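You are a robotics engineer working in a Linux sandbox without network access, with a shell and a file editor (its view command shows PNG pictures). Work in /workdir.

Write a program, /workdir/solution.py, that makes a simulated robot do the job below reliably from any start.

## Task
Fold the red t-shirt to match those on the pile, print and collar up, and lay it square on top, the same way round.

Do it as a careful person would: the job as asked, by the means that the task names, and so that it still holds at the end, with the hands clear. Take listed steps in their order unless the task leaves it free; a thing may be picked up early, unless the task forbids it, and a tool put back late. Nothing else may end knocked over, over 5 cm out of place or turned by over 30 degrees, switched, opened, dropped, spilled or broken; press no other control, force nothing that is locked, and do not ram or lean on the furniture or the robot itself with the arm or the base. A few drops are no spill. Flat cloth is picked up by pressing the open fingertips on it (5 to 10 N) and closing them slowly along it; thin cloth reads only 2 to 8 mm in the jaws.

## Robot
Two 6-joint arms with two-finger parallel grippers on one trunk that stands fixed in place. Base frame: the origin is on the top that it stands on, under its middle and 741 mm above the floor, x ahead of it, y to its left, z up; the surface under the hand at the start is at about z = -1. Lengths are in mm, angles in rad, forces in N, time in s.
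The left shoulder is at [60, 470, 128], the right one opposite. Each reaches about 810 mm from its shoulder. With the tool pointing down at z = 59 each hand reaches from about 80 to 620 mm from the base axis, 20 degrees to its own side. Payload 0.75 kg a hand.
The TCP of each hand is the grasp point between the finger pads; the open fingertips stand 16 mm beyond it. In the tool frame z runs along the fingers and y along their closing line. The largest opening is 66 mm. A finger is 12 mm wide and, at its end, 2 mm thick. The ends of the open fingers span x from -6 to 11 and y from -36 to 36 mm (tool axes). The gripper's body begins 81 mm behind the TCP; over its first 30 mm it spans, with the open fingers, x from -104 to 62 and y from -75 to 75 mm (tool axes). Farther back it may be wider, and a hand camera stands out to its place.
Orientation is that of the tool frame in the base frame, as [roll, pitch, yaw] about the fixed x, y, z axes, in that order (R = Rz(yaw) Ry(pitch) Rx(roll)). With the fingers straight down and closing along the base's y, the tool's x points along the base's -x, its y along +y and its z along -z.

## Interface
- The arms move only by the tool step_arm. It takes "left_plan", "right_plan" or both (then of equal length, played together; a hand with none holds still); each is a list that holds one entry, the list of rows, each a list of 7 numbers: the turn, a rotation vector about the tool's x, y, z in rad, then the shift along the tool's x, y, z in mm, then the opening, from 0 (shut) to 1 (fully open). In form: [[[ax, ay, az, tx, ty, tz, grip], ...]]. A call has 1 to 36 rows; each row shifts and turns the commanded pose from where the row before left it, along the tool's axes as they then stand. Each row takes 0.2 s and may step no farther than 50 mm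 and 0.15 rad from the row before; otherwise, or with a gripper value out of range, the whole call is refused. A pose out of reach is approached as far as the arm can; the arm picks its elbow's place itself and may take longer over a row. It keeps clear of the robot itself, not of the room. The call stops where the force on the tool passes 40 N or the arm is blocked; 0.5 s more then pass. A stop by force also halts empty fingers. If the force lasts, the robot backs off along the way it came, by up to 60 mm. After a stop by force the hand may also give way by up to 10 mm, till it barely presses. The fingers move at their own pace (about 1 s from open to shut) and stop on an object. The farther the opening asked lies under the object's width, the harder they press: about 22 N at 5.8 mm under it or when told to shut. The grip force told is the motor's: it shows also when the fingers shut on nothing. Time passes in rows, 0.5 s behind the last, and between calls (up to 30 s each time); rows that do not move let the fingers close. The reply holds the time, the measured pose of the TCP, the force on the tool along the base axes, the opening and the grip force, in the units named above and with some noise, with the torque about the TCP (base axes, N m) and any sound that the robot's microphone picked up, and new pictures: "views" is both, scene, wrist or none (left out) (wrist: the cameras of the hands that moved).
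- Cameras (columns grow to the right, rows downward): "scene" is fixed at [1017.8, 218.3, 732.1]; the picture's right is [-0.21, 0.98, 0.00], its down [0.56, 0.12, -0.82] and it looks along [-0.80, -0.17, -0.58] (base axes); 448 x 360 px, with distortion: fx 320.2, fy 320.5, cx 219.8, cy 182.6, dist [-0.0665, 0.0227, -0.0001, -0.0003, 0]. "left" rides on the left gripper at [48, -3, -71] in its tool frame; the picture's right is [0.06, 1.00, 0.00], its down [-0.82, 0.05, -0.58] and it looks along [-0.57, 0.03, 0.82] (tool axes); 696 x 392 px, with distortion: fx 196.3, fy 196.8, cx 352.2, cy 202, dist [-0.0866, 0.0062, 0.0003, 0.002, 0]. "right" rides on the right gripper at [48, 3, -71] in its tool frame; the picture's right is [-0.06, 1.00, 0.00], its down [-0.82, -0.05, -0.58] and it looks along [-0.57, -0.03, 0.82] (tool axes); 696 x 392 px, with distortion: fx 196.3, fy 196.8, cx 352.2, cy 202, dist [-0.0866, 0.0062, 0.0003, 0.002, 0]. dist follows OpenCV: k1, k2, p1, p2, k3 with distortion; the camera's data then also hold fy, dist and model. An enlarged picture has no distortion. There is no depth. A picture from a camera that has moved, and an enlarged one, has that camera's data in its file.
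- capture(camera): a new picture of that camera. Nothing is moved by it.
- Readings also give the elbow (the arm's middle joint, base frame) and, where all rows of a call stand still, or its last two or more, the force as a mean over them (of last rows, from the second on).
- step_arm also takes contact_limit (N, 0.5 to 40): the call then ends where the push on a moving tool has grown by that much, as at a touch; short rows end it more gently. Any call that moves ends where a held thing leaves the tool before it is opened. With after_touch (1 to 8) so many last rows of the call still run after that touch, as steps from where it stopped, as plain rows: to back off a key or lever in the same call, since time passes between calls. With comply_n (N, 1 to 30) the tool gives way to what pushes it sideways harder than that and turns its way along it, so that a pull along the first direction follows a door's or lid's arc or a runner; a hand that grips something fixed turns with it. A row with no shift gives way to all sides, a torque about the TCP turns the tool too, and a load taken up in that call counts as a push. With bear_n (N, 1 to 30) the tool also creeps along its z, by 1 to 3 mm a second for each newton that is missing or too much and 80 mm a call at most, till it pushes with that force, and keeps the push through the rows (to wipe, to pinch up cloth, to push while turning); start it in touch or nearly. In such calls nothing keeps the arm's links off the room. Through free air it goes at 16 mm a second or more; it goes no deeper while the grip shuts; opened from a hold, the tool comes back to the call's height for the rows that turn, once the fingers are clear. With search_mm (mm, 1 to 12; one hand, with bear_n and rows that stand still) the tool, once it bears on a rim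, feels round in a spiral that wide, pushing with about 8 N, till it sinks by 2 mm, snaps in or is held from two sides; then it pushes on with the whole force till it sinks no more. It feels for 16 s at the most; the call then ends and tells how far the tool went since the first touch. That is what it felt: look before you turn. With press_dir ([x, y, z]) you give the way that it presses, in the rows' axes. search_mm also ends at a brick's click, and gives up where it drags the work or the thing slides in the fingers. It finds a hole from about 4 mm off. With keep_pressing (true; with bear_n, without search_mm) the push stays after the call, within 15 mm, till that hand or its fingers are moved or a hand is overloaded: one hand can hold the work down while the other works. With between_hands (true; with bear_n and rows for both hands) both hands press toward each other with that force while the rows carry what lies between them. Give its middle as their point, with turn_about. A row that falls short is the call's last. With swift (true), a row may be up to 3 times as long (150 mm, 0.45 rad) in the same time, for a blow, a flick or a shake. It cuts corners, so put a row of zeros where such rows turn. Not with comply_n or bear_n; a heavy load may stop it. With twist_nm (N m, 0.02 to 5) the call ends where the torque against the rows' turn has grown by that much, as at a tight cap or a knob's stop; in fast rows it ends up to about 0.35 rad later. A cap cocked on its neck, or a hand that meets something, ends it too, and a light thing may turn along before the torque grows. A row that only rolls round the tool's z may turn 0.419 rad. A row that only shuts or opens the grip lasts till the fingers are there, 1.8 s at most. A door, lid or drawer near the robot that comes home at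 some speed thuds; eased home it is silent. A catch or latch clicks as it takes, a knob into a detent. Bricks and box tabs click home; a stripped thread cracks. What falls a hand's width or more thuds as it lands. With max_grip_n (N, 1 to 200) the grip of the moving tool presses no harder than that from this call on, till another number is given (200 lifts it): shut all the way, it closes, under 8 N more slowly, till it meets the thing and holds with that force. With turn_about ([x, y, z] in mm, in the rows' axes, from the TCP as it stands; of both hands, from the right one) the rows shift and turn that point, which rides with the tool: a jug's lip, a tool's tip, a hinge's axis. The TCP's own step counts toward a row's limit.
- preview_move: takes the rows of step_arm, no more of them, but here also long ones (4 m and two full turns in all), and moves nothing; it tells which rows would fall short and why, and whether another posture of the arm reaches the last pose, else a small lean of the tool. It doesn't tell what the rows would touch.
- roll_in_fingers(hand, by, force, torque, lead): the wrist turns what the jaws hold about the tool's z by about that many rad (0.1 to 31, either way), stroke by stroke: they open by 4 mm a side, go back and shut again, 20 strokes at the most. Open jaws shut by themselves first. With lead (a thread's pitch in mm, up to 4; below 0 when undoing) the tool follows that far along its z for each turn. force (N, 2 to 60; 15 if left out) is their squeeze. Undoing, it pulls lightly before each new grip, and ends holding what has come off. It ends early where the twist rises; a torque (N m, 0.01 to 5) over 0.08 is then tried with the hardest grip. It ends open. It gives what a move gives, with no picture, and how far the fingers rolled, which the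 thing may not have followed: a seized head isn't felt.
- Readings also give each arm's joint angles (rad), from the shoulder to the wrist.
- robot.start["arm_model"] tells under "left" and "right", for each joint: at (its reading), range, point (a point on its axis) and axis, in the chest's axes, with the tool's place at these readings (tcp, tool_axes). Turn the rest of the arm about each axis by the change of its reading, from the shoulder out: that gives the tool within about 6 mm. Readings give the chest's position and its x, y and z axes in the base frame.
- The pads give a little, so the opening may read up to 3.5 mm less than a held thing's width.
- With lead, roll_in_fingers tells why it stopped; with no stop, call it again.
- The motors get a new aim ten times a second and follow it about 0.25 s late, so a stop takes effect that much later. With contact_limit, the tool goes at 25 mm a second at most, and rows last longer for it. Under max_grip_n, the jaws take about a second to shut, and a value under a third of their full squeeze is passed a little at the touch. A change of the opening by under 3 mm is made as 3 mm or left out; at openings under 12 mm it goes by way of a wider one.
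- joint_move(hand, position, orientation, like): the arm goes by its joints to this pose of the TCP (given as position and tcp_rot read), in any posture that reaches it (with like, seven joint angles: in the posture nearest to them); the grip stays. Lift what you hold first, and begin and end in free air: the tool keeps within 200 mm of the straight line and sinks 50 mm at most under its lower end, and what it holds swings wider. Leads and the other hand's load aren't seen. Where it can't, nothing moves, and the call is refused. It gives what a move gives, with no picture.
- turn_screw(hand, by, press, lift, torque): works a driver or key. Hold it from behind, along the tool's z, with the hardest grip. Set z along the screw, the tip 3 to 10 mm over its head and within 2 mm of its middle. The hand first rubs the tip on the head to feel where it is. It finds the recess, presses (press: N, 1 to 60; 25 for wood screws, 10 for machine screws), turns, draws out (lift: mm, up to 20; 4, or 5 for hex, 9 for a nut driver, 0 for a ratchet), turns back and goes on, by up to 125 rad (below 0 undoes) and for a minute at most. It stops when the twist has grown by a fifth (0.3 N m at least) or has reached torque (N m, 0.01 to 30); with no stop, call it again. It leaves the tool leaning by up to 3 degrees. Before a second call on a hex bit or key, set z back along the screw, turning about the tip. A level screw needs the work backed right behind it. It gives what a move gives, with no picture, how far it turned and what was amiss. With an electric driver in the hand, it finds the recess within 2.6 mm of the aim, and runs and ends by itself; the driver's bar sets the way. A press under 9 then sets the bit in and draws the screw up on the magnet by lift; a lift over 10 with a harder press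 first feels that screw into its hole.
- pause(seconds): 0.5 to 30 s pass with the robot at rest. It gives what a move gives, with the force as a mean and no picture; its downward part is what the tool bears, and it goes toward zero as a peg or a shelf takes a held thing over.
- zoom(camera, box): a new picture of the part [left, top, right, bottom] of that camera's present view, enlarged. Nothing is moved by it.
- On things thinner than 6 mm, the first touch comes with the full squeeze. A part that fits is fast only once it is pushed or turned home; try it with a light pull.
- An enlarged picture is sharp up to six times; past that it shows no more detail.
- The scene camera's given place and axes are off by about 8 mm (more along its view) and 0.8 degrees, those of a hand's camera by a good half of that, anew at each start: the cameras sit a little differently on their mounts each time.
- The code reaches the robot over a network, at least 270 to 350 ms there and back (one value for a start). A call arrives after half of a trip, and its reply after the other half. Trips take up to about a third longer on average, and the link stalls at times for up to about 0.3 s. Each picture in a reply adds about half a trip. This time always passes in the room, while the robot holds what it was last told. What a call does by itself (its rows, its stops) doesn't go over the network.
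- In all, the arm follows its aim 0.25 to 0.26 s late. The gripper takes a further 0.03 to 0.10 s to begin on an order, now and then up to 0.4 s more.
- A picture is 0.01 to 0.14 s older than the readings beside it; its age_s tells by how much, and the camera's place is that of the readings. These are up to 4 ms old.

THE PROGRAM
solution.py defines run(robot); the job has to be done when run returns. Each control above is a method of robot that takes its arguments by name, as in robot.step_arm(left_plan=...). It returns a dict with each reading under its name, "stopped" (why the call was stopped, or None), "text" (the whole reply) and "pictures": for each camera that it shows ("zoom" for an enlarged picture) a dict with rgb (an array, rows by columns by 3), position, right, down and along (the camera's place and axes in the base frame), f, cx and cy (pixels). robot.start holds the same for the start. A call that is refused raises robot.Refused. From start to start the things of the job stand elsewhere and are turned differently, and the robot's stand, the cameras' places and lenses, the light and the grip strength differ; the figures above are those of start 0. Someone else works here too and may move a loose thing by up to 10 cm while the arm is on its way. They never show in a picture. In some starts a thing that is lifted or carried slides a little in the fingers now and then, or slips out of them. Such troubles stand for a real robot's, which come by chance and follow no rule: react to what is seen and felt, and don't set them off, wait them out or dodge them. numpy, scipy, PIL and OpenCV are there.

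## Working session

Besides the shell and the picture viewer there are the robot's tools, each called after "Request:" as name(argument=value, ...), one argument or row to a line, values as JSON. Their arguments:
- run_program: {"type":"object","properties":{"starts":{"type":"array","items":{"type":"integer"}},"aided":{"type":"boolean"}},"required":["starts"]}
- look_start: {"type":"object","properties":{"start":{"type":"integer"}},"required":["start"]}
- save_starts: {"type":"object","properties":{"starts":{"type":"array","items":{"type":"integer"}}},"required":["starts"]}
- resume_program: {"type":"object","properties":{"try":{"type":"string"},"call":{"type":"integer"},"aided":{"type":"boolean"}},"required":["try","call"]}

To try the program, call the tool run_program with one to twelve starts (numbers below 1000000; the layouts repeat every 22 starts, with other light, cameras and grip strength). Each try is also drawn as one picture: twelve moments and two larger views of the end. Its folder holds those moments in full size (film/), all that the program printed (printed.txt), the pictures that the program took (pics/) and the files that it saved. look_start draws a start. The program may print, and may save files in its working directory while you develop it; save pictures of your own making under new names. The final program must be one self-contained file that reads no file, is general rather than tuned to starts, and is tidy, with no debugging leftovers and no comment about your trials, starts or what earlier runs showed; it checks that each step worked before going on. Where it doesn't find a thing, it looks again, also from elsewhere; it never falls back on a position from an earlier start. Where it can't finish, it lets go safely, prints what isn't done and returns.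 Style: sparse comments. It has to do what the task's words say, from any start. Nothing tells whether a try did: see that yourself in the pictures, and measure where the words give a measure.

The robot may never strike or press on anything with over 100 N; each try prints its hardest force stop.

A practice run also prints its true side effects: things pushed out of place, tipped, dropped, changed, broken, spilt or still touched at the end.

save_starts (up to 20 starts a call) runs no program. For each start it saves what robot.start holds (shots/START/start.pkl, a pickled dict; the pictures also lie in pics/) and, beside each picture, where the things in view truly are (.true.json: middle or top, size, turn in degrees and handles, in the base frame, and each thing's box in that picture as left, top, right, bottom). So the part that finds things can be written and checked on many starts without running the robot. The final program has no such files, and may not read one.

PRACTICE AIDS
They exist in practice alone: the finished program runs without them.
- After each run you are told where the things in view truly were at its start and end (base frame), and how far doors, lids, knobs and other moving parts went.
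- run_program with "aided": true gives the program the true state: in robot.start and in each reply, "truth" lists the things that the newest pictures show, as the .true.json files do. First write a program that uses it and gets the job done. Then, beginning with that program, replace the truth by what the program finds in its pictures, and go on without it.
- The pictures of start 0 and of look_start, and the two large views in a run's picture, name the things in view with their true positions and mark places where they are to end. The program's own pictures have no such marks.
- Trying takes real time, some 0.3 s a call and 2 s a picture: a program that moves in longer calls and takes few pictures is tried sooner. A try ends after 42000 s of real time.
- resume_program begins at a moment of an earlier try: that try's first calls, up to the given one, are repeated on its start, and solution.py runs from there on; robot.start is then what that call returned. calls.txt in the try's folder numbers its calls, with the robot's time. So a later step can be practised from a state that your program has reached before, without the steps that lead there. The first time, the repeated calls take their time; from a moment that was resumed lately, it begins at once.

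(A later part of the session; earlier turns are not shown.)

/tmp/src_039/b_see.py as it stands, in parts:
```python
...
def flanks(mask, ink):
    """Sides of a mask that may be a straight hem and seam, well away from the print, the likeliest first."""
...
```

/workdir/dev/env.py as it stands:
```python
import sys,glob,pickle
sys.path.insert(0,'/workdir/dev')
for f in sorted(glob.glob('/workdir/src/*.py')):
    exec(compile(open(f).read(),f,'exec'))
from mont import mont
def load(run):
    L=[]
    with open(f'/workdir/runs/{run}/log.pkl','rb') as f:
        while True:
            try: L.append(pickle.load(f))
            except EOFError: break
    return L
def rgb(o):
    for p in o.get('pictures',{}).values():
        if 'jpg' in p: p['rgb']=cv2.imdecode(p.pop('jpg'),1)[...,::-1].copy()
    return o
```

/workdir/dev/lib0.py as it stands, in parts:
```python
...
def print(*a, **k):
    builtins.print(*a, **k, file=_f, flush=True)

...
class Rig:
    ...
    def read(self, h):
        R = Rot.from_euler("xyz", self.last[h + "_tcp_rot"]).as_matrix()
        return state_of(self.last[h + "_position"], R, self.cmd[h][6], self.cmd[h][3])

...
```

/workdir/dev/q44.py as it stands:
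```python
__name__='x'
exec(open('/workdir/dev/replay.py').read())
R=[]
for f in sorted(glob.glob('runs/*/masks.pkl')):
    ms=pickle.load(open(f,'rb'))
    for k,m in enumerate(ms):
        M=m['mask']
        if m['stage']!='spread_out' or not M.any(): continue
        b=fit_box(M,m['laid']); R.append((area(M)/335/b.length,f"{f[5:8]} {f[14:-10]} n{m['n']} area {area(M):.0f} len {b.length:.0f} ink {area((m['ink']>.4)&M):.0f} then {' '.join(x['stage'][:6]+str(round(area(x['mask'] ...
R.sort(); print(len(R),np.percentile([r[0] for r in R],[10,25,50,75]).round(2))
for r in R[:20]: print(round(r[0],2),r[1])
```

View /workdir/pics/a.png

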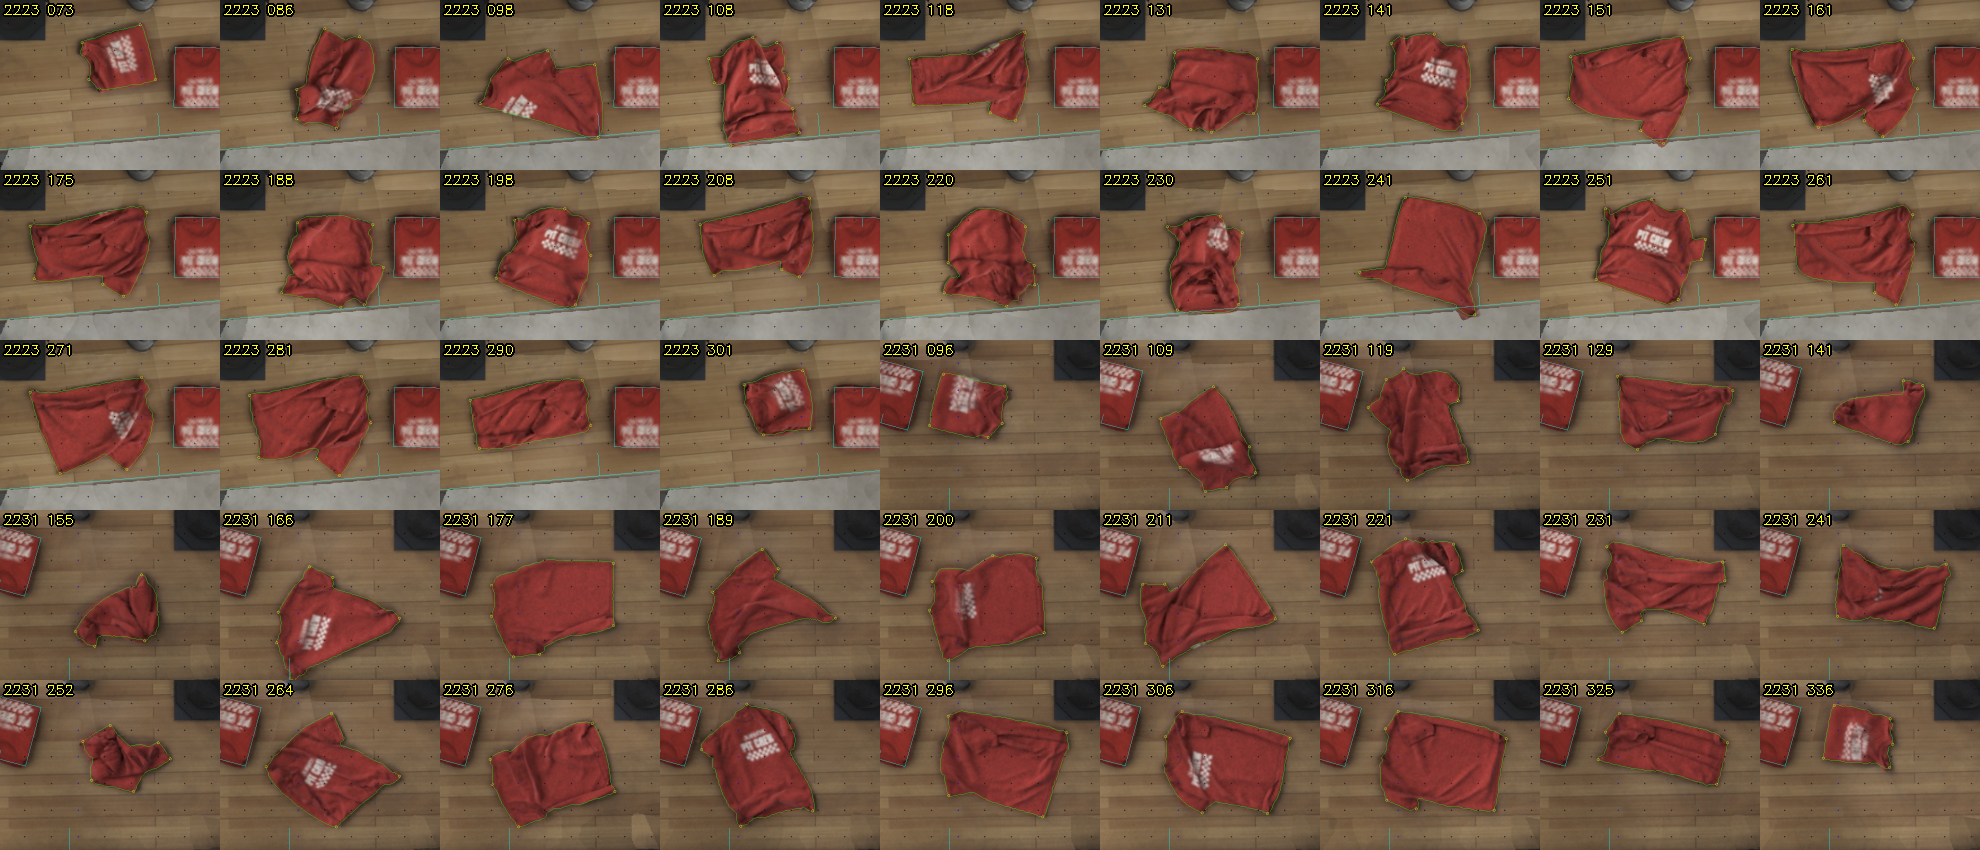

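```bash
cd /workdir && grep -v "^\[" runs/039_start2231/verbose.txt | grep -A4 -E "^look (96|177|200) " | cut -c1-220; grep -B8 "SETBACK the pile" runs/039_start2231/verbose.txt | grep -v "^\[" | cut -c1-200; grep -E "^shove|^look 3[3-9]" runs/039_start2231/verbose.txt | sed -E 's/array\([^)]*\)//' | cut -c1-120; python3 dev/q44.py | grep " 039" ; grep -h "^tidy 1" runs/039_start2241/verbose.txt; python3 - <<'E'
__name__='x'
exec(open('/workdir/dev/replay.py').read())
for m in pickle.load(open('runs/039_start2231/masks.pkl','rb')):
    if m['n'] in(177,200): print(m['n'],[(round(f.doubt),round(f.width),round(f.length),f.corner.round()) for f in flanks(m['mask'],(m['ink']>.4)&m['mask'])],m['truth']['own_corners'])
E
```

```text
look 96 area 53937.5 pile [ 212. -261.] -15.0 207 228 34 [ -0. -57.]
box 3 [264.  37.] 77.0 214 258 ink 11500.0 far {'corner': [129.45, -63.82], 'angle': 1.34, 'width': 214.73, 'length': 268.16, 'whole': 0.0}
tidy 3 [ 0.37  0.62 -0.6   0.3  -1.38]
pairs [(386, [185.0, 175.0], [378.0, 112.0]), (353, [185.0, 175.0], [325.0, 165.0]), (350, [325.0, 165.0], [185.0, 175.0])]
shake_out [247.5  45. ] 25.0 2 178
--
look 177 area 132231.25 pile [ 197. -270.] -15.0 208 228 34 [ -3. -56.]
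spread_out [135.  30.] 15.0 390 11 210
no plan (0, [('left', [231.0, 328.0], 158), ('right', [440.0, 327.0], 0)])
spread_out [135.  30.] 15.0 390 11 210
no plan (0, [('left', [232.0, 328.0], 161), ('right', [441.0, 326.0], 0)])
--
look 200 area 129675.0 pile [ 197. -270.] -15.0 208 228 34 [ -3. -57.]
spread_out [135.   37.5] 15.0 390 9 254
no plan (0, [('left', [205.0, 263.0], 241), ('right', [458.0, 296.0], 0)])
spread_out [135.   37.5] 15.0 390 9 257
no plan (0, [('left', [199.0, 260.0], 244), ('right', [451.0, 296.0], 0)])
look 345 area 49437.5 pile [ 180. -197.] 8.0 208 228 34 [ -3. -57.]
SETBACK the pile is not where it was pushed
look 36 area 143825.0 pile [ 213. -260.] -15.0 209 228 34 [  1. -57.]
look 336 area 48481.25 pile [ 197. -270.] -15.0 208 228 34 [ -3. -57.]
shove {'right': } 31 0 [ 180. -197.] 8.0
look 345 area 49437.5 pile [ 180. -197.] 8.0 208 228 34 [ -3. -57.]
look 348 area 49031.25 pile [ 180. -197.] 8.0 208 228 34 [ -3. -57.]
look 367 area 0.0 pile [ 180. -197.] 8.0 208 228 34 [ -3. -57.]
shove {'right': } 82 34 [ 195. -240.] -4.0
look 376 area 0.0 pile [ 185. -245.] -3.0 208 228 72 [ -3. -57.]
shove {'right': } 47 12 [ 215. -249.] -14.0
look 385 area 0.0 pile [ 193. -247.] -5.0 208 228 72 [ -3. -57.]
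shove {'right': } 37 14 [ 223. -252.] -16.0
look 394 area 0.0 pile [ 202. -248.] -7.0 208 228 72 [ -3. -57.]
0.42 039 2226 n46 area 43294 len 308 ink 7481 then shake_42 shake_42 shake_42 shake_42 shake_45
0.71 039 2223 n230 area 84244 len 356 ink 4881 then shake_123 spread111 turn_o114 turn_o120 turn_o119
0.78 039 2223 n108 area 93388 len 358 ink 6625 then turn_o96 shake_96 spread94 turn_o127 turn_o122
0.78 039 2231 n155 area 49488 len 189 ink 0 then shake_106 shake_132 shake_92 shake_130 shake_123
0.81 039 2230 n67 area 89675 len 331 ink 1519 then turn_o78 shake_98 spread100 spread104 shake_117
0.85 039 2223 n198 area 95500 len 337 ink 9869 then turn_o94 shake_93 spread84 shake_123 spread111
0.85 039 2231 n119 area 103881 len 366 ink 0 then turn_o89 shake_50 spread49 shake_106 shake_132
0.89 039 2240 n100 area 103619 len 348 ink 0 then spread103 turn_o145 turn_o135 turn_o133 fold_s92
0.89 039 2223 n141 area 93625 len 314 ink 9262 then turn_o127 turn_o122 turn_o106 shake_99 spread96
0.92 039 2231 n286 area 122125 len 395 ink 10244 then turn_o139 turn_o138 turn_o144 fold_s87 fold_i48
0.93 039 2231 n221 area 120006 len 385 ink 8888 then turn_o103 turn_o89 shake_47 shake_111 shake_121
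tidy 1 [-0.02 -1.02 -1.5   0.  ]
tidy 1 [ 0.53  0.13 -0.28  0.  ]
177 [(21, 268, 457, array([469., 360.])), (23, 268, 459, array([203., 360.]))] [[217.0, 355.0, -2.0], [417.0, 343.0, 5.0], [512.0, 3.0, 13.0], [325.0, 93.0, 0.0]]
200 [(12, 312, 429, array([483., 332.])), (18, 315, 429, array([163., 284.]))] [[445.0, 301.0, 2.0], [211.0, 288.0, -1.0], [364.0, 26.0, -3.0], [561.0, -51.0, 13.0]]
```

```bash
cd /workdir && ls src dev | head -100 && cat src/d_job.py
```

```text
dev:
all6.sh
alll.py
ba.py
ba2.py
ba_006_start10.pkl
ba_006_start15.pkl
ba_006_start17.pkl
ba_006_start2.pkl
ba_006_start39.pkl
ba_006_start54.pkl
ba_006_start76.pkl
ba_006_start8.pkl
build.py
cache.pkl
cam.py
e1.py
e10.py
e2.py
e3.py
e4.py
e5.py
e6.py
e7.py
e8.py
e9.py
ed.py
ends.py
env.py
fake.py
fin.py
lib0.py
looks.py
mk.py
mont.py
pics.py
q1.py
q10.py
q11.py
q12.py
q13.py
q14.py
q15.py
q16.py
q17.py
q2.py
q20.py
q21.py
q22.py
q23.py
q24.py
q25.py
q26.py
q27.py
q28.py
q29.py
q3.py
q30.py
q31.py
q32.py
q33.py
q34.py
q35.py
q36.py
q37.py
q38.py
q39.py
q4.py
q40.py
q41.py
q42.py
q43.py
q44.py
q5.py
q6.py
q7.py
q8.py
q9.py
replay.py
res.py
res2.py
s14.pkl
show.py
spread13.pkl
stages.py
stands.py
t1.py
t2.py
t3.py
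t4.py
t5.py
t6.py
t7.py
t8.py
tr.py
tr2.py
widths.py

src:
a_arm.py
# ---------------------------------------------------------------- the steps of the job

SLEEVE, SHOULDER_TIP, SHOULDER_SLOPE, PRINT_UP = 85.0, 397.0, 0.64, 314.0
COLLAR_LINE = np.r_[np.linspace([0, BODY_LENGTH - 10], [-200, BODY_LENGTH - 10], 5), [[-260, 410], [-330, 370]]]
GYRATION = 90.0
AWAY, BACK = 1, -1
MOST_STEPS, MOST_SETBACKS = 45, 6


def partly(yaws, grips, share):
    """The hands' yaws when they have made only a share of their turns."""
    return {h: yaws[h] - (1 - share) * grip.turn for h, grip in grips.items()}


class Job(Bench):
    """Shakes the shirt out, spreads it, folds both sides in, folds it in half and stacks it."""

    def __init__(self, robot):
        super().__init__(robot)
        self.collar_way = None
        self.folds = self.turns = 0
        self.leniency = 1.0
        self.shaken_by, self.failed_pushes = [], []
        self.flaw = None

    @property
    def hands(self):
        """The hand on the pile's side, and the other one."""
        return HANDS if self.pile.centre[1] > 0 else HANDS[::-1]

    @property
    def packet_length(self):
        """The pile's top face, which is what is measured, ends short of its rounded edges."""
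        return self.pile.length + 17

    @property
    def flap(self):
        """How much narrower the first fold makes the shirt."""
        return (BODY_WIDTH - self.pile.width) / 2 + 5

    @property
    def print_area(self):
        return area((self.ink > 0.4) & self.mask)

    @property
    def is_heap(self):
        return area(self.mask) < 60000

    def take(self, grips, *legs, **limits):
        """Pinches the cloth, unless the arms could not carry it along the legs."""
        states = self.plan(grips, *legs, **limits)
        if states:
            self.pinch(states, grips)
            self.collar_way, self.folds = None, 0
        return bool(states)

    def handle(self, grips, *legs, **release):
        if not self.take(grips, *legs):
            return False
        for leg in legs:
            self.carry(*leg(self.yaws))
        self.let_go(**release)
        return True

    def tip_pairs(self):
        """Pairs of tips for the left and right hand, the likeliest neighbours among sleeves and hem corners first.

        These lie away from the print and far apart, though not as far as the ends of a diagonal.
        """
        ink = sum(cloth_map(self.views, self.level + z)[1] for z in (10, 25, 40)) * morph(self.mask, cv2.MORPH_DILATE, 10)
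        near_print = cv2.GaussianBlur(ink * (self.table.distance(GRID) < -20), (0, 0), 45 / CELL)
        near_print /= near_print.max() + 1e-3
        to_collar = np.zeros(2) if self.collar_way is None else heading(self.collar_way)

        def merit(pair):
            left, right = pair
            span = np.linalg.norm(left[0] - right[0])
            spent = any(np.linalg.norm(tip[0] - p) < 80 for tip in pair for p in self.shaken_by[:1])
            blunt = np.interp([left[2], right[2]], [0, 0.35, 0.42], [0, 105, 126 if self.is_heap else 230]).sum()
            return (span - 1.5 * max(span - 365, 0) + 20 * unit(left[0] - right[0])[1] + (left[0] + right[0]) @ to_collar
                    - 400 * spent - blunt - 330 * sample(near_print, [left[0], right[0]]).sum())

        pairs = [p for p in itertools.permutations(tips(self.mask), 2) if unit(p[0][0] - p[1][0])[1] > -0.3]
        dbg("pairs", [(round(merit(p)), p[0][0].round().tolist(), p[1][0].round().tolist()) for p in sorted(pairs, key=merit, reverse=True)[:3]])  #D
        return [dict(zip(HANDS, p)) for p in sorted(pairs, key=merit, reverse=True)]

    def find_place(self, angles, handed, resting, border, reaches):
        """The frame that keeps resting points on the table, a border off the pile and (hand, point, least, most) in reach."""
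        origins = GRID[::3, ::3].reshape(-1, 2)
        origins = origins[(origins[:, 0] > 60) & (abs(origins[:, 1]) < 480)]
        options = []
        for angle in angles:
            frame = Flank([0, 0], angle, handed)
            cost = 3 * np.maximum(15 - self.table_room(origins[:, None] + frame.place(resting)).min(axis=1), 0)
            if len(border):
                cost += np.maximum(45 - self.pile.distance(origins[:, None] + frame.place(border)).min(axis=1), 0) ** 2 / 100
            for hand, point, least, most in reaches:
                points = origins + frame.place(point)
                distance = reach(hand, points)
                cost += ((distance - distance.clip(least, most)) ** 2 + self.cramped(hand, points) ** 2) / 40
                cost += 0.03 * abs(distance - distance.clip(least + 60, most - 80))
            options.append(Flank(origins[cost.argmin()], angle, handed))
            options[-1].cost = cost.min() + 15 * abs(angle - np.mean(angles))
        return min(options, key=lambda frame: frame.cost)

    def lane(self, length, span, farthest, border, grips, way=AWAY):
        """A place to lay the shirt out, away from the robot or back toward it, with the next (hand, point) grips in reach."""
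        inner, outer = self.hands
        reaches = [(h, [half, up], least, most) for h, half in ((inner, span / 2), (outer, -span / 2))
                   for up, least, most in ((-20, 190, 680), (length - BITE, 230, farthest))]
        resting, angles = [[-60, 0], [60, 0], [-150, length - 5], [150, length - 5]], np.arange(-5, 56, 5)
        if way == BACK:
            resting, angles = [*resting, *border, [-150, 25]], angles + 100
        return self.find_place(-SIDE[inner] * np.radians(angles), way * SIDE[inner], resting,
                               [*border, [0, 0], [0, length / 2]], reaches + [(h, p, 245, 660) for h, p in grips])

    def across(self, lane, up, z, span, yaws, tilt=0.0):
        """A stop with the hands across a lane. Tilt lowers the one on the pile's side."""
        return self.holding({h: (*lane.place([half * np.cos(tilt), up]), z - half * np.sin(tilt))
                             for h, half in zip(self.hands, (span / 2, -span / 2))}, yaws, spread=0.65 * abs(tilt))

    def laying(self, lane, span, length, yaws):
        """Stops that lay a shirt that hangs at full length along a lane, with a pleat if the lane is short."""
        hang, pleat, ahead = BODY_LENGTH - BITE + 14, (BODY_LENGTH - length) / 2, length - 100
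        return [self.across(lane, up, z, span, yaws) | {"step": step} for up, z, step in (
            (-35, hang + 14, 12), (30, hang - 25, 14), (90, hang - 85, 25), (ahead, hang - ahead, 46),
            (ahead - pleat, hang - ahead - pleat, 46), (length - BITE, 12, 46))]

    def shake_out(self, pair, folded):
        """Lifts the shirt by two tips, holds one above the other so that it unrolls, and lays it down."""
        lane = self.lane(320, 435, 650 if self.shaken_by else 725, np.linspace([175, -40], [240, 310], 5),
                         zip(self.hands, ([150, 0], [-150, 0])))
        aloft = Flank([320, -210 * lane.handed], 0, lane.handed)
        grips = {h: TipGrip(tip, wrap(lane.angle + SIDE[h] * np.pi / 2 - angle_of(tip[1]))) for h, tip in pair.items()}
        span = min(np.linalg.norm(grips["left"].point - grips["right"].point), 420)

        def lift(yaws):
            return [self.across(aloft, 0, 200, span, yaws), self.across(aloft, 0, 320, span, yaws, min(span / 580, 0.5))]

        def stretch(yaws):
            return [self.across(aloft, 0, 320, 425, yaws, 0.5) | {"step": 5}]

        def lay(yaws, wide=435):
            course = ((100, 450), (-20, 400), (-20, 330), (300, 50), (315, 30), (290, 12))
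            return [self.across(aloft, 0, 380, wide - 15, yaws, wide / 435),
                    *(self.across(lane, up, z, wide, yaws) for up, z in course)]

        dbg("shake_out", lane.corner, np.degrees(lane.angle).round(), round(lane.cost), round(span))  #D
        if not self.take(grips, lift, stretch, lay, dearest=2 if self.is_heap and not folded else 4):
            return False
        self.carry(*lift(self.yaws))
        taut = self.arms.run(stretch(self.yaws), contact_limit=15 if folded else 25)
        self.check_held(None)
        wide = np.linalg.norm((self.arms.measured("left") - self.arms.measured("right"))[:3]) - 10 if taut else 435
        stops = lay(self.yaws, wide)
        if taut:
            longer = [stops[0], self.across(lane, 0, 480, wide, self.yaws), *self.laying(lane, wide, 335, self.yaws)]
            stops = longer if self.arms.is_free(longer) else stops
        self.carry(*stops)

        # Should this not have opened the shirt, the next shake spares the tip that was held longer, or else thicker.
        ends = sorted(HANDS, reverse=True,
                      key=lambda h: (any(np.linalg.norm(pair[h][0] - p) < 80 for p in self.shaken_by), self.arms.width(h)))
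        self.shaken_by = [self.arms.state[h][:2] for h in ends]
        self.let_go()
        return True

    def spread_out(self, flank, way=AWAY):
        """Hangs the shirt up by its hem, so that the shoulders fall open, and lays it out. The way decides which face is up."""
        inner, outer = self.hands
        span = min(flank.width, BODY_WIDTH + 10) - 2 * BITE
        lanes = {length: self.lane(length, span, 660, [[170, 25], [210, 140], [160, 240], [160, length]],
                                   [(inner, [115 * way, 35]), (outer, [130 * way, length - 15])], way)
                 for length in (330, 360, 390, BODY_LENGTH)}
        length, lane = min(lanes.items(), key=lambda item: item[1].cost - 0.25 * item[0])
        leftward = SIDE[inner] * lane.out
        corners = sorted((edge_near(self.mask, flank.place([out, 0])) for out in (-BITE, BITE - flank.width)),
                         key=lambda p: -p @ leftward)
        grips = {h: EdgeGrip(p + BITE * flank.up, -flank.up, unit(p - q)) for h, p, q in zip(HANDS, corners, corners[::-1])}
        grips["left"].turn = grips["right"].turn = turn = wrap(angle_of(leftward) - angle_of(corners[0] - corners[1]))

        def lift(yaws):
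            start = np.mean(corners, axis=0) + 100 * flank.up
            return [self.across(Flank(start + share * (lane.corner - start), lane.angle - (1 - share) * turn, lane.handed),
                                0, z, span, partly(yaws, grips, share))
                    for share, z in ((0, 250), (0.3, 440), (0.7, 490), (1, 480))]

        dbg("spread_out", lane.corner, np.degrees(lane.angle).round(), length, round(lane.cost), round(span))  #D
        if not self.handle(grips, lift, lambda yaws: self.laying(lane, span, length, yaws),
                           brush=dict.fromkeys(HANDS, 40 * lane.up), narrow=HANDS):
            return False
        self.collar_way, self.turns, self.shaken_by = lane.angle + np.pi, 0, []
        return True

    def draw_in(self, pair):
        """Draws the shirt by one of two tips, so that they come to lie side by side between the arms."""
        spots = GRID[::4, ::4].reshape(-1, 2)
        crowded = 5 * np.maximum(50 - self.room(spots), 0)
        half = np.linalg.norm(pair["left"][0] - pair["right"][0]) / 2
        ahead = 310 + 0.5 * (310 - np.mean([tip[0][0] for tip in pair.values()]))
        wished = {h: [ahead, half * SIDE[h] - 70 * SIDE[self.hands[0]]] for h in HANDS}
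        goals = {h: spots[np.argmin(np.linalg.norm(spots - wished[h], axis=1) + crowded)] for h in HANDS}
        middle = GRID[self.mask].mean(axis=0)
        for end in sorted(HANDS, key=lambda h: -np.linalg.norm(goals[h] - middle)):
            tip, goal = pair[end], goals[end]
            hand = min(HANDS, key=lambda h: abs(reach(h, tip[0]) - 380))
            grip = TipGrip(tip, np.clip(wrap(angle_of(goal - middle) - angle_of(tip[1])), -1, 1))
            dbg("draw_in", tip[0], goal)  #D
            if np.linalg.norm(goal - tip[0]) > 70 and self.handle(
                    {hand: grip}, lambda yaws: [self.holding({hand: (*goal, z)}, yaws, step=35) for z in (35, 10)]):
                return True
        return False

    def loosen(self):
        """Shakes the shirt out. Drawing it in rumples it, so unless it is a heap anyway, poorer tips are tried first."""
        pairs = self.tip_pairs()[:4]
        if self.is_heap:
            return any(self.shake_out(pair, self.folds > 0) or self.draw_in(pair) for pair in pairs)
        return any(self.shake_out(pair, self.folds > 0) for pair in pairs) or any(self.draw_in(pair) for pair in pairs)

    def folding_place(self):
        """Where the near crease should lie for folding: collar toward the pile, all later grips within reach."""
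        sleeve_hand, hem_hand = self.hands
        side, seam = SIDE[sleeve_hand], self.flap - BODY_WIDTH
        resting = [[0, 0], [0, BODY_LENGTH - 25], [seam + 15, 15], [seam - SLEEVE + 35, 340]]
        reaches = [(hem_hand, [0, 0], 190, 600), (sleeve_hand, [15, BODY_LENGTH - 50], 245, 600),
                   (hem_hand, [seam + 15, BITE], 245, 600), (sleeve_hand, [seam - SLEEVE + 25, 335], 0, 660),
                   (hem_hand, [15 - self.pile.width, BODY_LENGTH - 25], 0, 570), (sleeve_hand, [-15, 280], 0, 600)]
        return self.find_place(side * np.radians(np.arange(86, 111, 4)), side, resting, COLLAR_LINE, reaches)

    def turn_over(self, flank):
        """Hangs the shirt up by a line along one side, and lays it toward the robot with its other face up.

        What lies beyond that line falls to the upper side, so a shirt that lay print up gets its first fold this way.
        """
        sleeve_hand, hem_hand = self.hands
        goal, print_up = self.folding_place(), self.print_area > 1500
        upper, inset, hem_inset = flank, BITE, BITE
        if print_up:
            chest, inset, hem_inset = print_frame(self.ink, self.mask, flank.angle), self.flap - 10, self.flap - 17
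            # Having hung by the other shoulder draws the collar toward it.
            seam = BODY_WIDTH / 2 - (18 if self.turns else 0)
            upper = Flank(chest.place([-flank.handed * seam, -PRINT_UP]), chest.angle, flank.handed)
        out, up = upper.own(GRID[self.mask]).T
        line = min(-inset, out[up > 0.8 * up.max()].max() - 20)
        top, usual = up[abs(out - line) < 3].max(), SHOULDER_TIP + SHOULDER_SLOPE * inset
        grips = {hem_hand: EdgeGrip(edge_near(self.mask, flank.place([-hem_inset, 0])) + BITE * flank.up, -flank.up),
< truncated lines 349-464 >
...(np.ptp(list(sides.values())) + pile.width) / 4 - 24
        aside, end = [np.mean(list(sides.values())), line + 2] - (low + high) / 2
        held = {h: np.array([aside + np.sign(a) * half, 0]) for h, a in sides.items()}
        top, hang = pile.height - self.level + 5, high[1] - line
        first = end + hang - 45
        # The hanging end drifts toward the outstretched arm.
        askew = Box(pile.centre + [0, 6 * SIDE[self.hands[0]]], pile.angle)

        def over(frame, up, z, yaws, pitch=0.0, step=30):
            return self.holding({h: (*frame.place(p + [0, up]), z) for h, p in held.items()},
                                yaws, -pitch * frame.up, LayerGrip.tilt, step=step)

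        def lift(yaws):
            way = np.linspace(packet.place([0, line + 0.25 * hang]), askew.place([0, first]), 5)
            way[1:-1, 0] = way[1:-1, 0].clip(240)
            return [over(Box(point, packet.angle + share * turn), 0, top + hang + 20, partly(yaws, grips, share))
                    for point, share in zip(way, np.linspace(0, 1, 5))]

        def touch(yaws):
            return [over(askew, up, top + z, yaws, pitch) for up, z, pitch in (
                (first, hang - 15, 0), (end + 65, 95, 0.3), (end + 20, 55, 0.3))]

        def lay(yaws):
            return [over(pile, end - 2, top + 28, yaws, 0.3, 15), over(pile, end, top + 17, yaws, 0.1, 15)]

        dbg("stack", packet.centre, packet.angle, packet.width, packet.length, turn, sides, round(hang), round(end))  #D
        if not self.take(grips, lift, touch, lay):
            return False
        for h in HANDS:
            held[h] += packet.own(packet.centre + self.misses[h])
        dbg("held", held)  #D
        for leg in (lift, touch, lay):
            self.carry(*leg(self.yaws))
        self.carry({h: shifted(self.arms.state[h], self.arms.lag(h).clip([-8, -8, 0], 8)) for h in HANDS})
        self.let_go({h: 28 * np.sign(a) * pile.across for h, a in sides.items()})
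        self.stacked, self.mask = True, np.zeros_like(self.mask)
        return True

    def awkwardness(self, pile):
        """By how much a pile misses the zone in which both hands can lay a shirt on it."""
        misses = []
        for h in HANDS:
            across = SIDE[h] * np.sign(pile.across[1]) * (pile.width / 2 - 30)
            spots = pile.place([[across, 70 - pile.length / 2], [across, pile.length / 2 - 35]])
            misses += [reach(h, spots) - reach(h, spots).clip([190, 215], [700, 720]), self.cramped(h, spots)]
        return np.linalg.norm(misses)

    def intrusion(self, pile):
        """How far a pile reaches into the middle of the table, which is needed for folding."""
        return max(160 - (pile.rim()[:, 1] * SIDE[self.hands[0]]).min(), 0)

    def slides(self):
        """Arcs along which a push on one side moves the pile, as (effort, its poses, that side, the push's slant)."""
        pile = self.pile
        for face, slant, distance, turn in itertools.product(range(4), np.linspace(-0.3, 0.3, 5), range(15, 340, 15),
                                                             np.linspace(-0.9, 0.9, 19)):
            way = pile.angle + (face - 1) * np.pi / 2 + slant
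            if GYRATION ** 2 * abs(turn) / distance + 110 * abs(slant) < (78, 62)[face % 2]:
                yield 0.1 * distance + 15 * abs(turn) + 20 * abs(slant), [
                    Box(pile.centre + distance * k * np.sinc(turn * k / 2 / np.pi) * heading(way + turn * k / 2),
                        pile.angle + turn * k, pile.width, pile.length) for k in np.linspace(0, 1, 5)]

    def pushing(self, poses):
        """Stops at which the open fingertips of one hand push a box through its poses, low down, or None."""
        first, way = poses[0], poses[2].own(poses[3].centre) - poses[2].own(poses[1].centre)
        inward = heading(np.round(angle_of(way) / np.pi * 2) * np.pi / 2)
        beside = GYRATION ** 2 * (poses[3].angle - poses[1].angle) * np.array([way[1], -way[0]]) / (way @ way)
        place = beside - way * (abs(inward) @ [first.width, self.packet_length] / 2 + 4 + beside @ inward) / (way @ inward)
        if any(np.linalg.norm(first.place(place) - spot) < 25 for spot in self.failed_pushes):
            return None
        for lean, hand, run_up in itertools.product((0.5 if self.stacked else 0.35, 0.3, 0.2, 0.6, 0.1), self.hands, (45, 28)):
            steps = [(first, run_up + 10, 90), (first, run_up, 8), *((p, 0, 8) for p in poses),
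                     (poses[-1], 20, 14), (poses[-1], 30, 90)]
            ahead = bearing(hand, poses[2].place(place))
            yaw = ahead + wrap(angle_of(poses[2].place(inward) - poses[2].centre) + np.pi - ahead)
            states = [np.array([*p.place(place - back * inward), self.floor + z, yaw + p.angle - poses[2].angle,
                                *lean * (p.place(inward) - p.centre), 1]) for p, back, z in steps]
            if all(inverse(hand, s, 1) is not None for s in states[1:-1]):
                states = [reaching(hand, s[:3], s[3], 1, s[4:6]) for s in states]
                if all(arm_balls(hand, s, self.fixed) is not None for s in states):
                    return [{hand: s} for s in states]
        return None

    def shove(self, cost, both_ways=True):
        """Slides the pile to where cost is least, and from where it can be slid back. Returns False if no push helps."""
        keep_off = depth_in(self.mask)

        def crowding(poses):
            points = np.concatenate([p.rim() for p in poses])
            return max(25 - self.table_room(points).min(), 0) + max(35 + sample(keep_off, points).max(), 0)

        present = cost(self.pile)
        options = [(cost(poses[-1]) + effort + 3 * crowding(poses[2:]), poses)
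                   for effort, poses in self.slides() if cost(poses[-1]) < present - 18]
        for _, poses in sorted(options, key=lambda o: o[0])[:300]:
            stops = self.pushing(poses)
            if stops and sample(keep_off, [s[:2] for stop in stops for s in stop.values()]).max() < -45 and (
                    not both_ways or self.pushing(poses[::-1])):
                dbg("shove", stops[2], round(present), round(cost(poses[-1])), poses[-1].centre.round(), np.degrees(poses[-1].angle).round())  #D
                self.arms.travel({h: self.aside(h) for h in HANDS} | stops[0], views="both")
                self.check_unmoved(self.pictures())
                push = [stop | {"step": step} for stop, step in zip(stops[1:], (22, 18, 22, 22, 22, 12, 8, 22))]
                self.failed_pushes += [s[:2] for s in stops[2].values()]
                if self.arms.would_fall_short(push):
                    dbg("PREVIEW short")  #D
                    continue
                self.arms.move(*push)
                self.failed_pushes.pop()
                self.set_pile(lost := self.pile.carried_to(poses[-1]))
                self.look(poses[-1].centre)
                if self.pile is lost:
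                    raise Setback("the pile is not where it was pushed")
                return True
        return False

    def shove_until(self, cost, enough, **options):
        for _ in range(4):
            if cost(self.pile) < enough or not self.shove(cost, **options):
                break

    def clear_folding_place(self):
        if self.intrusion(self.pile) > 45:
            self.shove(lambda pile: self.intrusion(pile) + 0.6 * self.awkwardness(pile))

    def misplacement(self, pile, slack=1):
        return np.hypot(np.linalg.norm(pile.centre - self.home.centre) / slack, 100 * wrap(pile.angle - self.home.angle))

    def put_pile_back(self):
        """Slides the pile to where it stood, short of touching the robot. Turning it on the spot takes a detour."""
        for slack in (1, 5, 1):
            self.shove_until(lambda pile: self.misplacement(pile, slack) + 1.5 * max(22 - robot_room(pile.rim()).min(), 0),
                             31, both_ways=False)

    def inspect(self):
        """Checks the shirt on the pile. One that lies badly is taken off again, as long as patience lasts."""
        self.flaw = "the shirt on the pile could not be checked"
        self.look(self.pile.centre, track_pile=False)
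        pile = self.pile
        top = folded_top(self.views, self.cloth & (pile.distance(GRID) < 80), self.level, angle=pile.angle)
        dbg_map("end", self.views, pile.height + 20, [], [pile])  #D
        if top is None:
            self.flaw = "the shirt on the pile shows no print"
        else:
            low, high = np.percentile(pile.own(GRID[top.mask]), [0.3, 99.7], axis=0)
            beyond = np.array([-low, high]) - [pile.width / 2, pile.length / 2]
            dbg("TOP", pile.own(top.centre).round(), round(top.width), round(top.length), np.degrees(wrap(top.angle - pile.angle)).round(), top.height - self.level, (pile.own(top.print) - pile.own(pile.print)).round(), beyond.T.ravel().round())  #D
            square = -28 < beyond.min() and beyond.max() < 28 and abs(wrap(top.angle - pile.angle)) < 0.22
            self.flaw = None if square else "the shirt does not lie square on the pile"
        if self.flaw and self.leniency < 1.5:
            self.leniency += 0.2
            ways = {h: SIDE[h] * np.sign(pile.across[1]) for h in HANDS}
            shoulders = {h: (pile.place([way * (pile.width / 2 - 30), pile.length / 2 - 40]), unit(way * pile.across + pile.up))
                         for h, way in ways.items()}
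            self.stacked = False
            self.stacked = not self.shake_out(shoulders, True)
        if self.stacked and top:
            pile.height, self.beneath = top.height, Box(top.own(pile.centre), pile.angle - top.angle)
            self.set_pile(pile)

    def is_tidy(self, box, far):
        """Whether the folds made so far came out as they should."""
        if self.folds == 1:
            misses = [(far.width + self.flap - BODY_WIDTH + 5) / 33, (far.length - BODY_LENGTH) / 35,
                      (box.length - BODY_LENGTH + 5) / 27] if far.whole else [np.inf]
        else:
            shape = box.width, box.length, area(self.mask) / (box.width * box.length), box.distance(outline(self.mask)).max()
            wished, play = (([self.pile.width - 8, BODY_LENGTH - 5, 1, 0], [22, 38, 0.09, 32]) if self.folds == 2 else
                            ([self.pile.width + 1, self.packet_length, 1, 0], [18, 22, 0.043, 32]))
            misses = list(np.subtract(shape, wished) / play)
        if self.folds < 3:
            misses.append(self.print_area / 600)
        elif self.print_area > 6000:
            misses.append(box.own(GRID[(self.ink > 0.4) & self.mask].mean(axis=0))[0] / 30)
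        else:
            return False
        dbg("tidy", self.folds, np.round(misses, 2))  #D
        return np.abs(misses).max() < self.leniency

    def fold_on(self):
        """Makes the next fold. Turning the shirt over undoes an untidy one. Returns False if neither is possible."""
        box = fit_box(self.mask, self.collar_way)
        far = flank_of(self.mask, box, -SIDE[self.hands[0]])
        dbg("box", self.folds, box.centre.round(), np.degrees(box.angle).round(), round(box.width), round(box.length), "ink", self.print_area, "far", {k: np.round(v * 1.0, 2).tolist() for k, v in vars(far).items() if k in "corner angle width length whole"})  #D
        if not self.folds:
            hem_lies_far = far.straight and far.width > BODY_WIDTH - 45 and far.up[0] < -0.5
            if self.print_area < 1500 and hem_lies_far and self.spread_out(far, BACK):
                return True
        elif not self.is_tidy(box, far):
            self.leniency += 0.1
        elif self.folds == 1 and self.fold_side(far):
            return True
        elif self.folds == 2 and any(self.fold_in_half(box, hands, shift)
                                     for hands in (self.hands, self.hands[::-1]) for shift in (0, 25, 50)):
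            return True
        elif self.folds == 3:
            self.shove_until(self.awkwardness, 30)
            if self.stack(fit_box(self.mask, box.angle)):
                self.inspect()
                return True
        patience = 6 if self.print_area > 1500 else 3
        least_length, least_area = (345, 96000) if self.turns else (285, 260 * box.length)
        spread = box.length > least_length and (self.folds == 2 or area(self.mask) > least_area)
        return spread and self.turns < patience and self.turn_over(far)

    def next_step(self):
        """Does what the shirt's present shape calls for."""
        if not self.mask.any():
            self.interpret(self.tour(SURVEY + OVERVIEW))
        if not self.mask.any():
            raise Setback("no shirt in view")
        if self.folds < 3:
            self.clear_folding_place()
        found = flanks(self.mask, (self.ink > 0.4) & self.mask) if self.folds < 2 else []
        if self.collar_way is not None and found and found[0].sure and abs(wrap(found[0].angle - self.collar_way)) > 0.8:
            self.collar_way, self.folds = None, 0
        if self.collar_way is not None:
            done = self.fold_on()
        else:
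            done = any(self.spread_out(flank) for flank in found if flank.doubt < (32 if self.shaken_by else 25))
        if not done and not self.loosen():
            raise Setback("the shirt is out of reach")

    def attempt(self, action, *arguments):
        """Whether an action went through. If not, the hands are emptied."""
        try:
            action(*arguments)
        except (Setback, ValueError, IndexError) as setback:
            print(f"Setback: {setback}.")
            dbg("SETBACK", traceback.format_exc() if not isinstance(setback, Setback) else setback)  #D
            if not isinstance(setback, Setback):
                self.collar_way, self.folds = None, 0
            self.put_down()
            return False
        return True


def run(robot):
    job = Job(robot)
    dbg_job(job)  #D
    if not any(job.attempt(job.survey, ahead) for ahead in (0, 40, 80)):
        print("Not done: the shirt, the pile or room to fold was not found.")
        return
    setbacks = 0
    for _ in range(MOST_STEPS):
        setbacks = 0 if job.attempt(job.next_step) else setbacks + 1
        if job.stacked or setbacks == MOST_SETBACKS:
            break
        job.attempt(job.look) or job.attempt(job.look)
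        if dbg_enough(job): break  #D
    for _ in range(3):
        if job.attempt(job.put_pile_back):
            break
        job.attempt(job.look)
    job.attempt(job.arms.travel, {h: job.aside(h) for h in HANDS})
    dbg_end(job)  #D

    astray = np.linalg.norm(job.pile.centre - job.home.centre) > 50 or abs(wrap(job.pile.angle - job.home.angle)) > 0.5
    undone = [job.flaw if job.stacked else "the shirt does not lie folded on the pile",
              astray and "the pile is not back in its place"]
    print("Not done: " + "; ".join(filter(None, undone)) + "." if any(undone) else "The shirt lies folded on the pile.")
```

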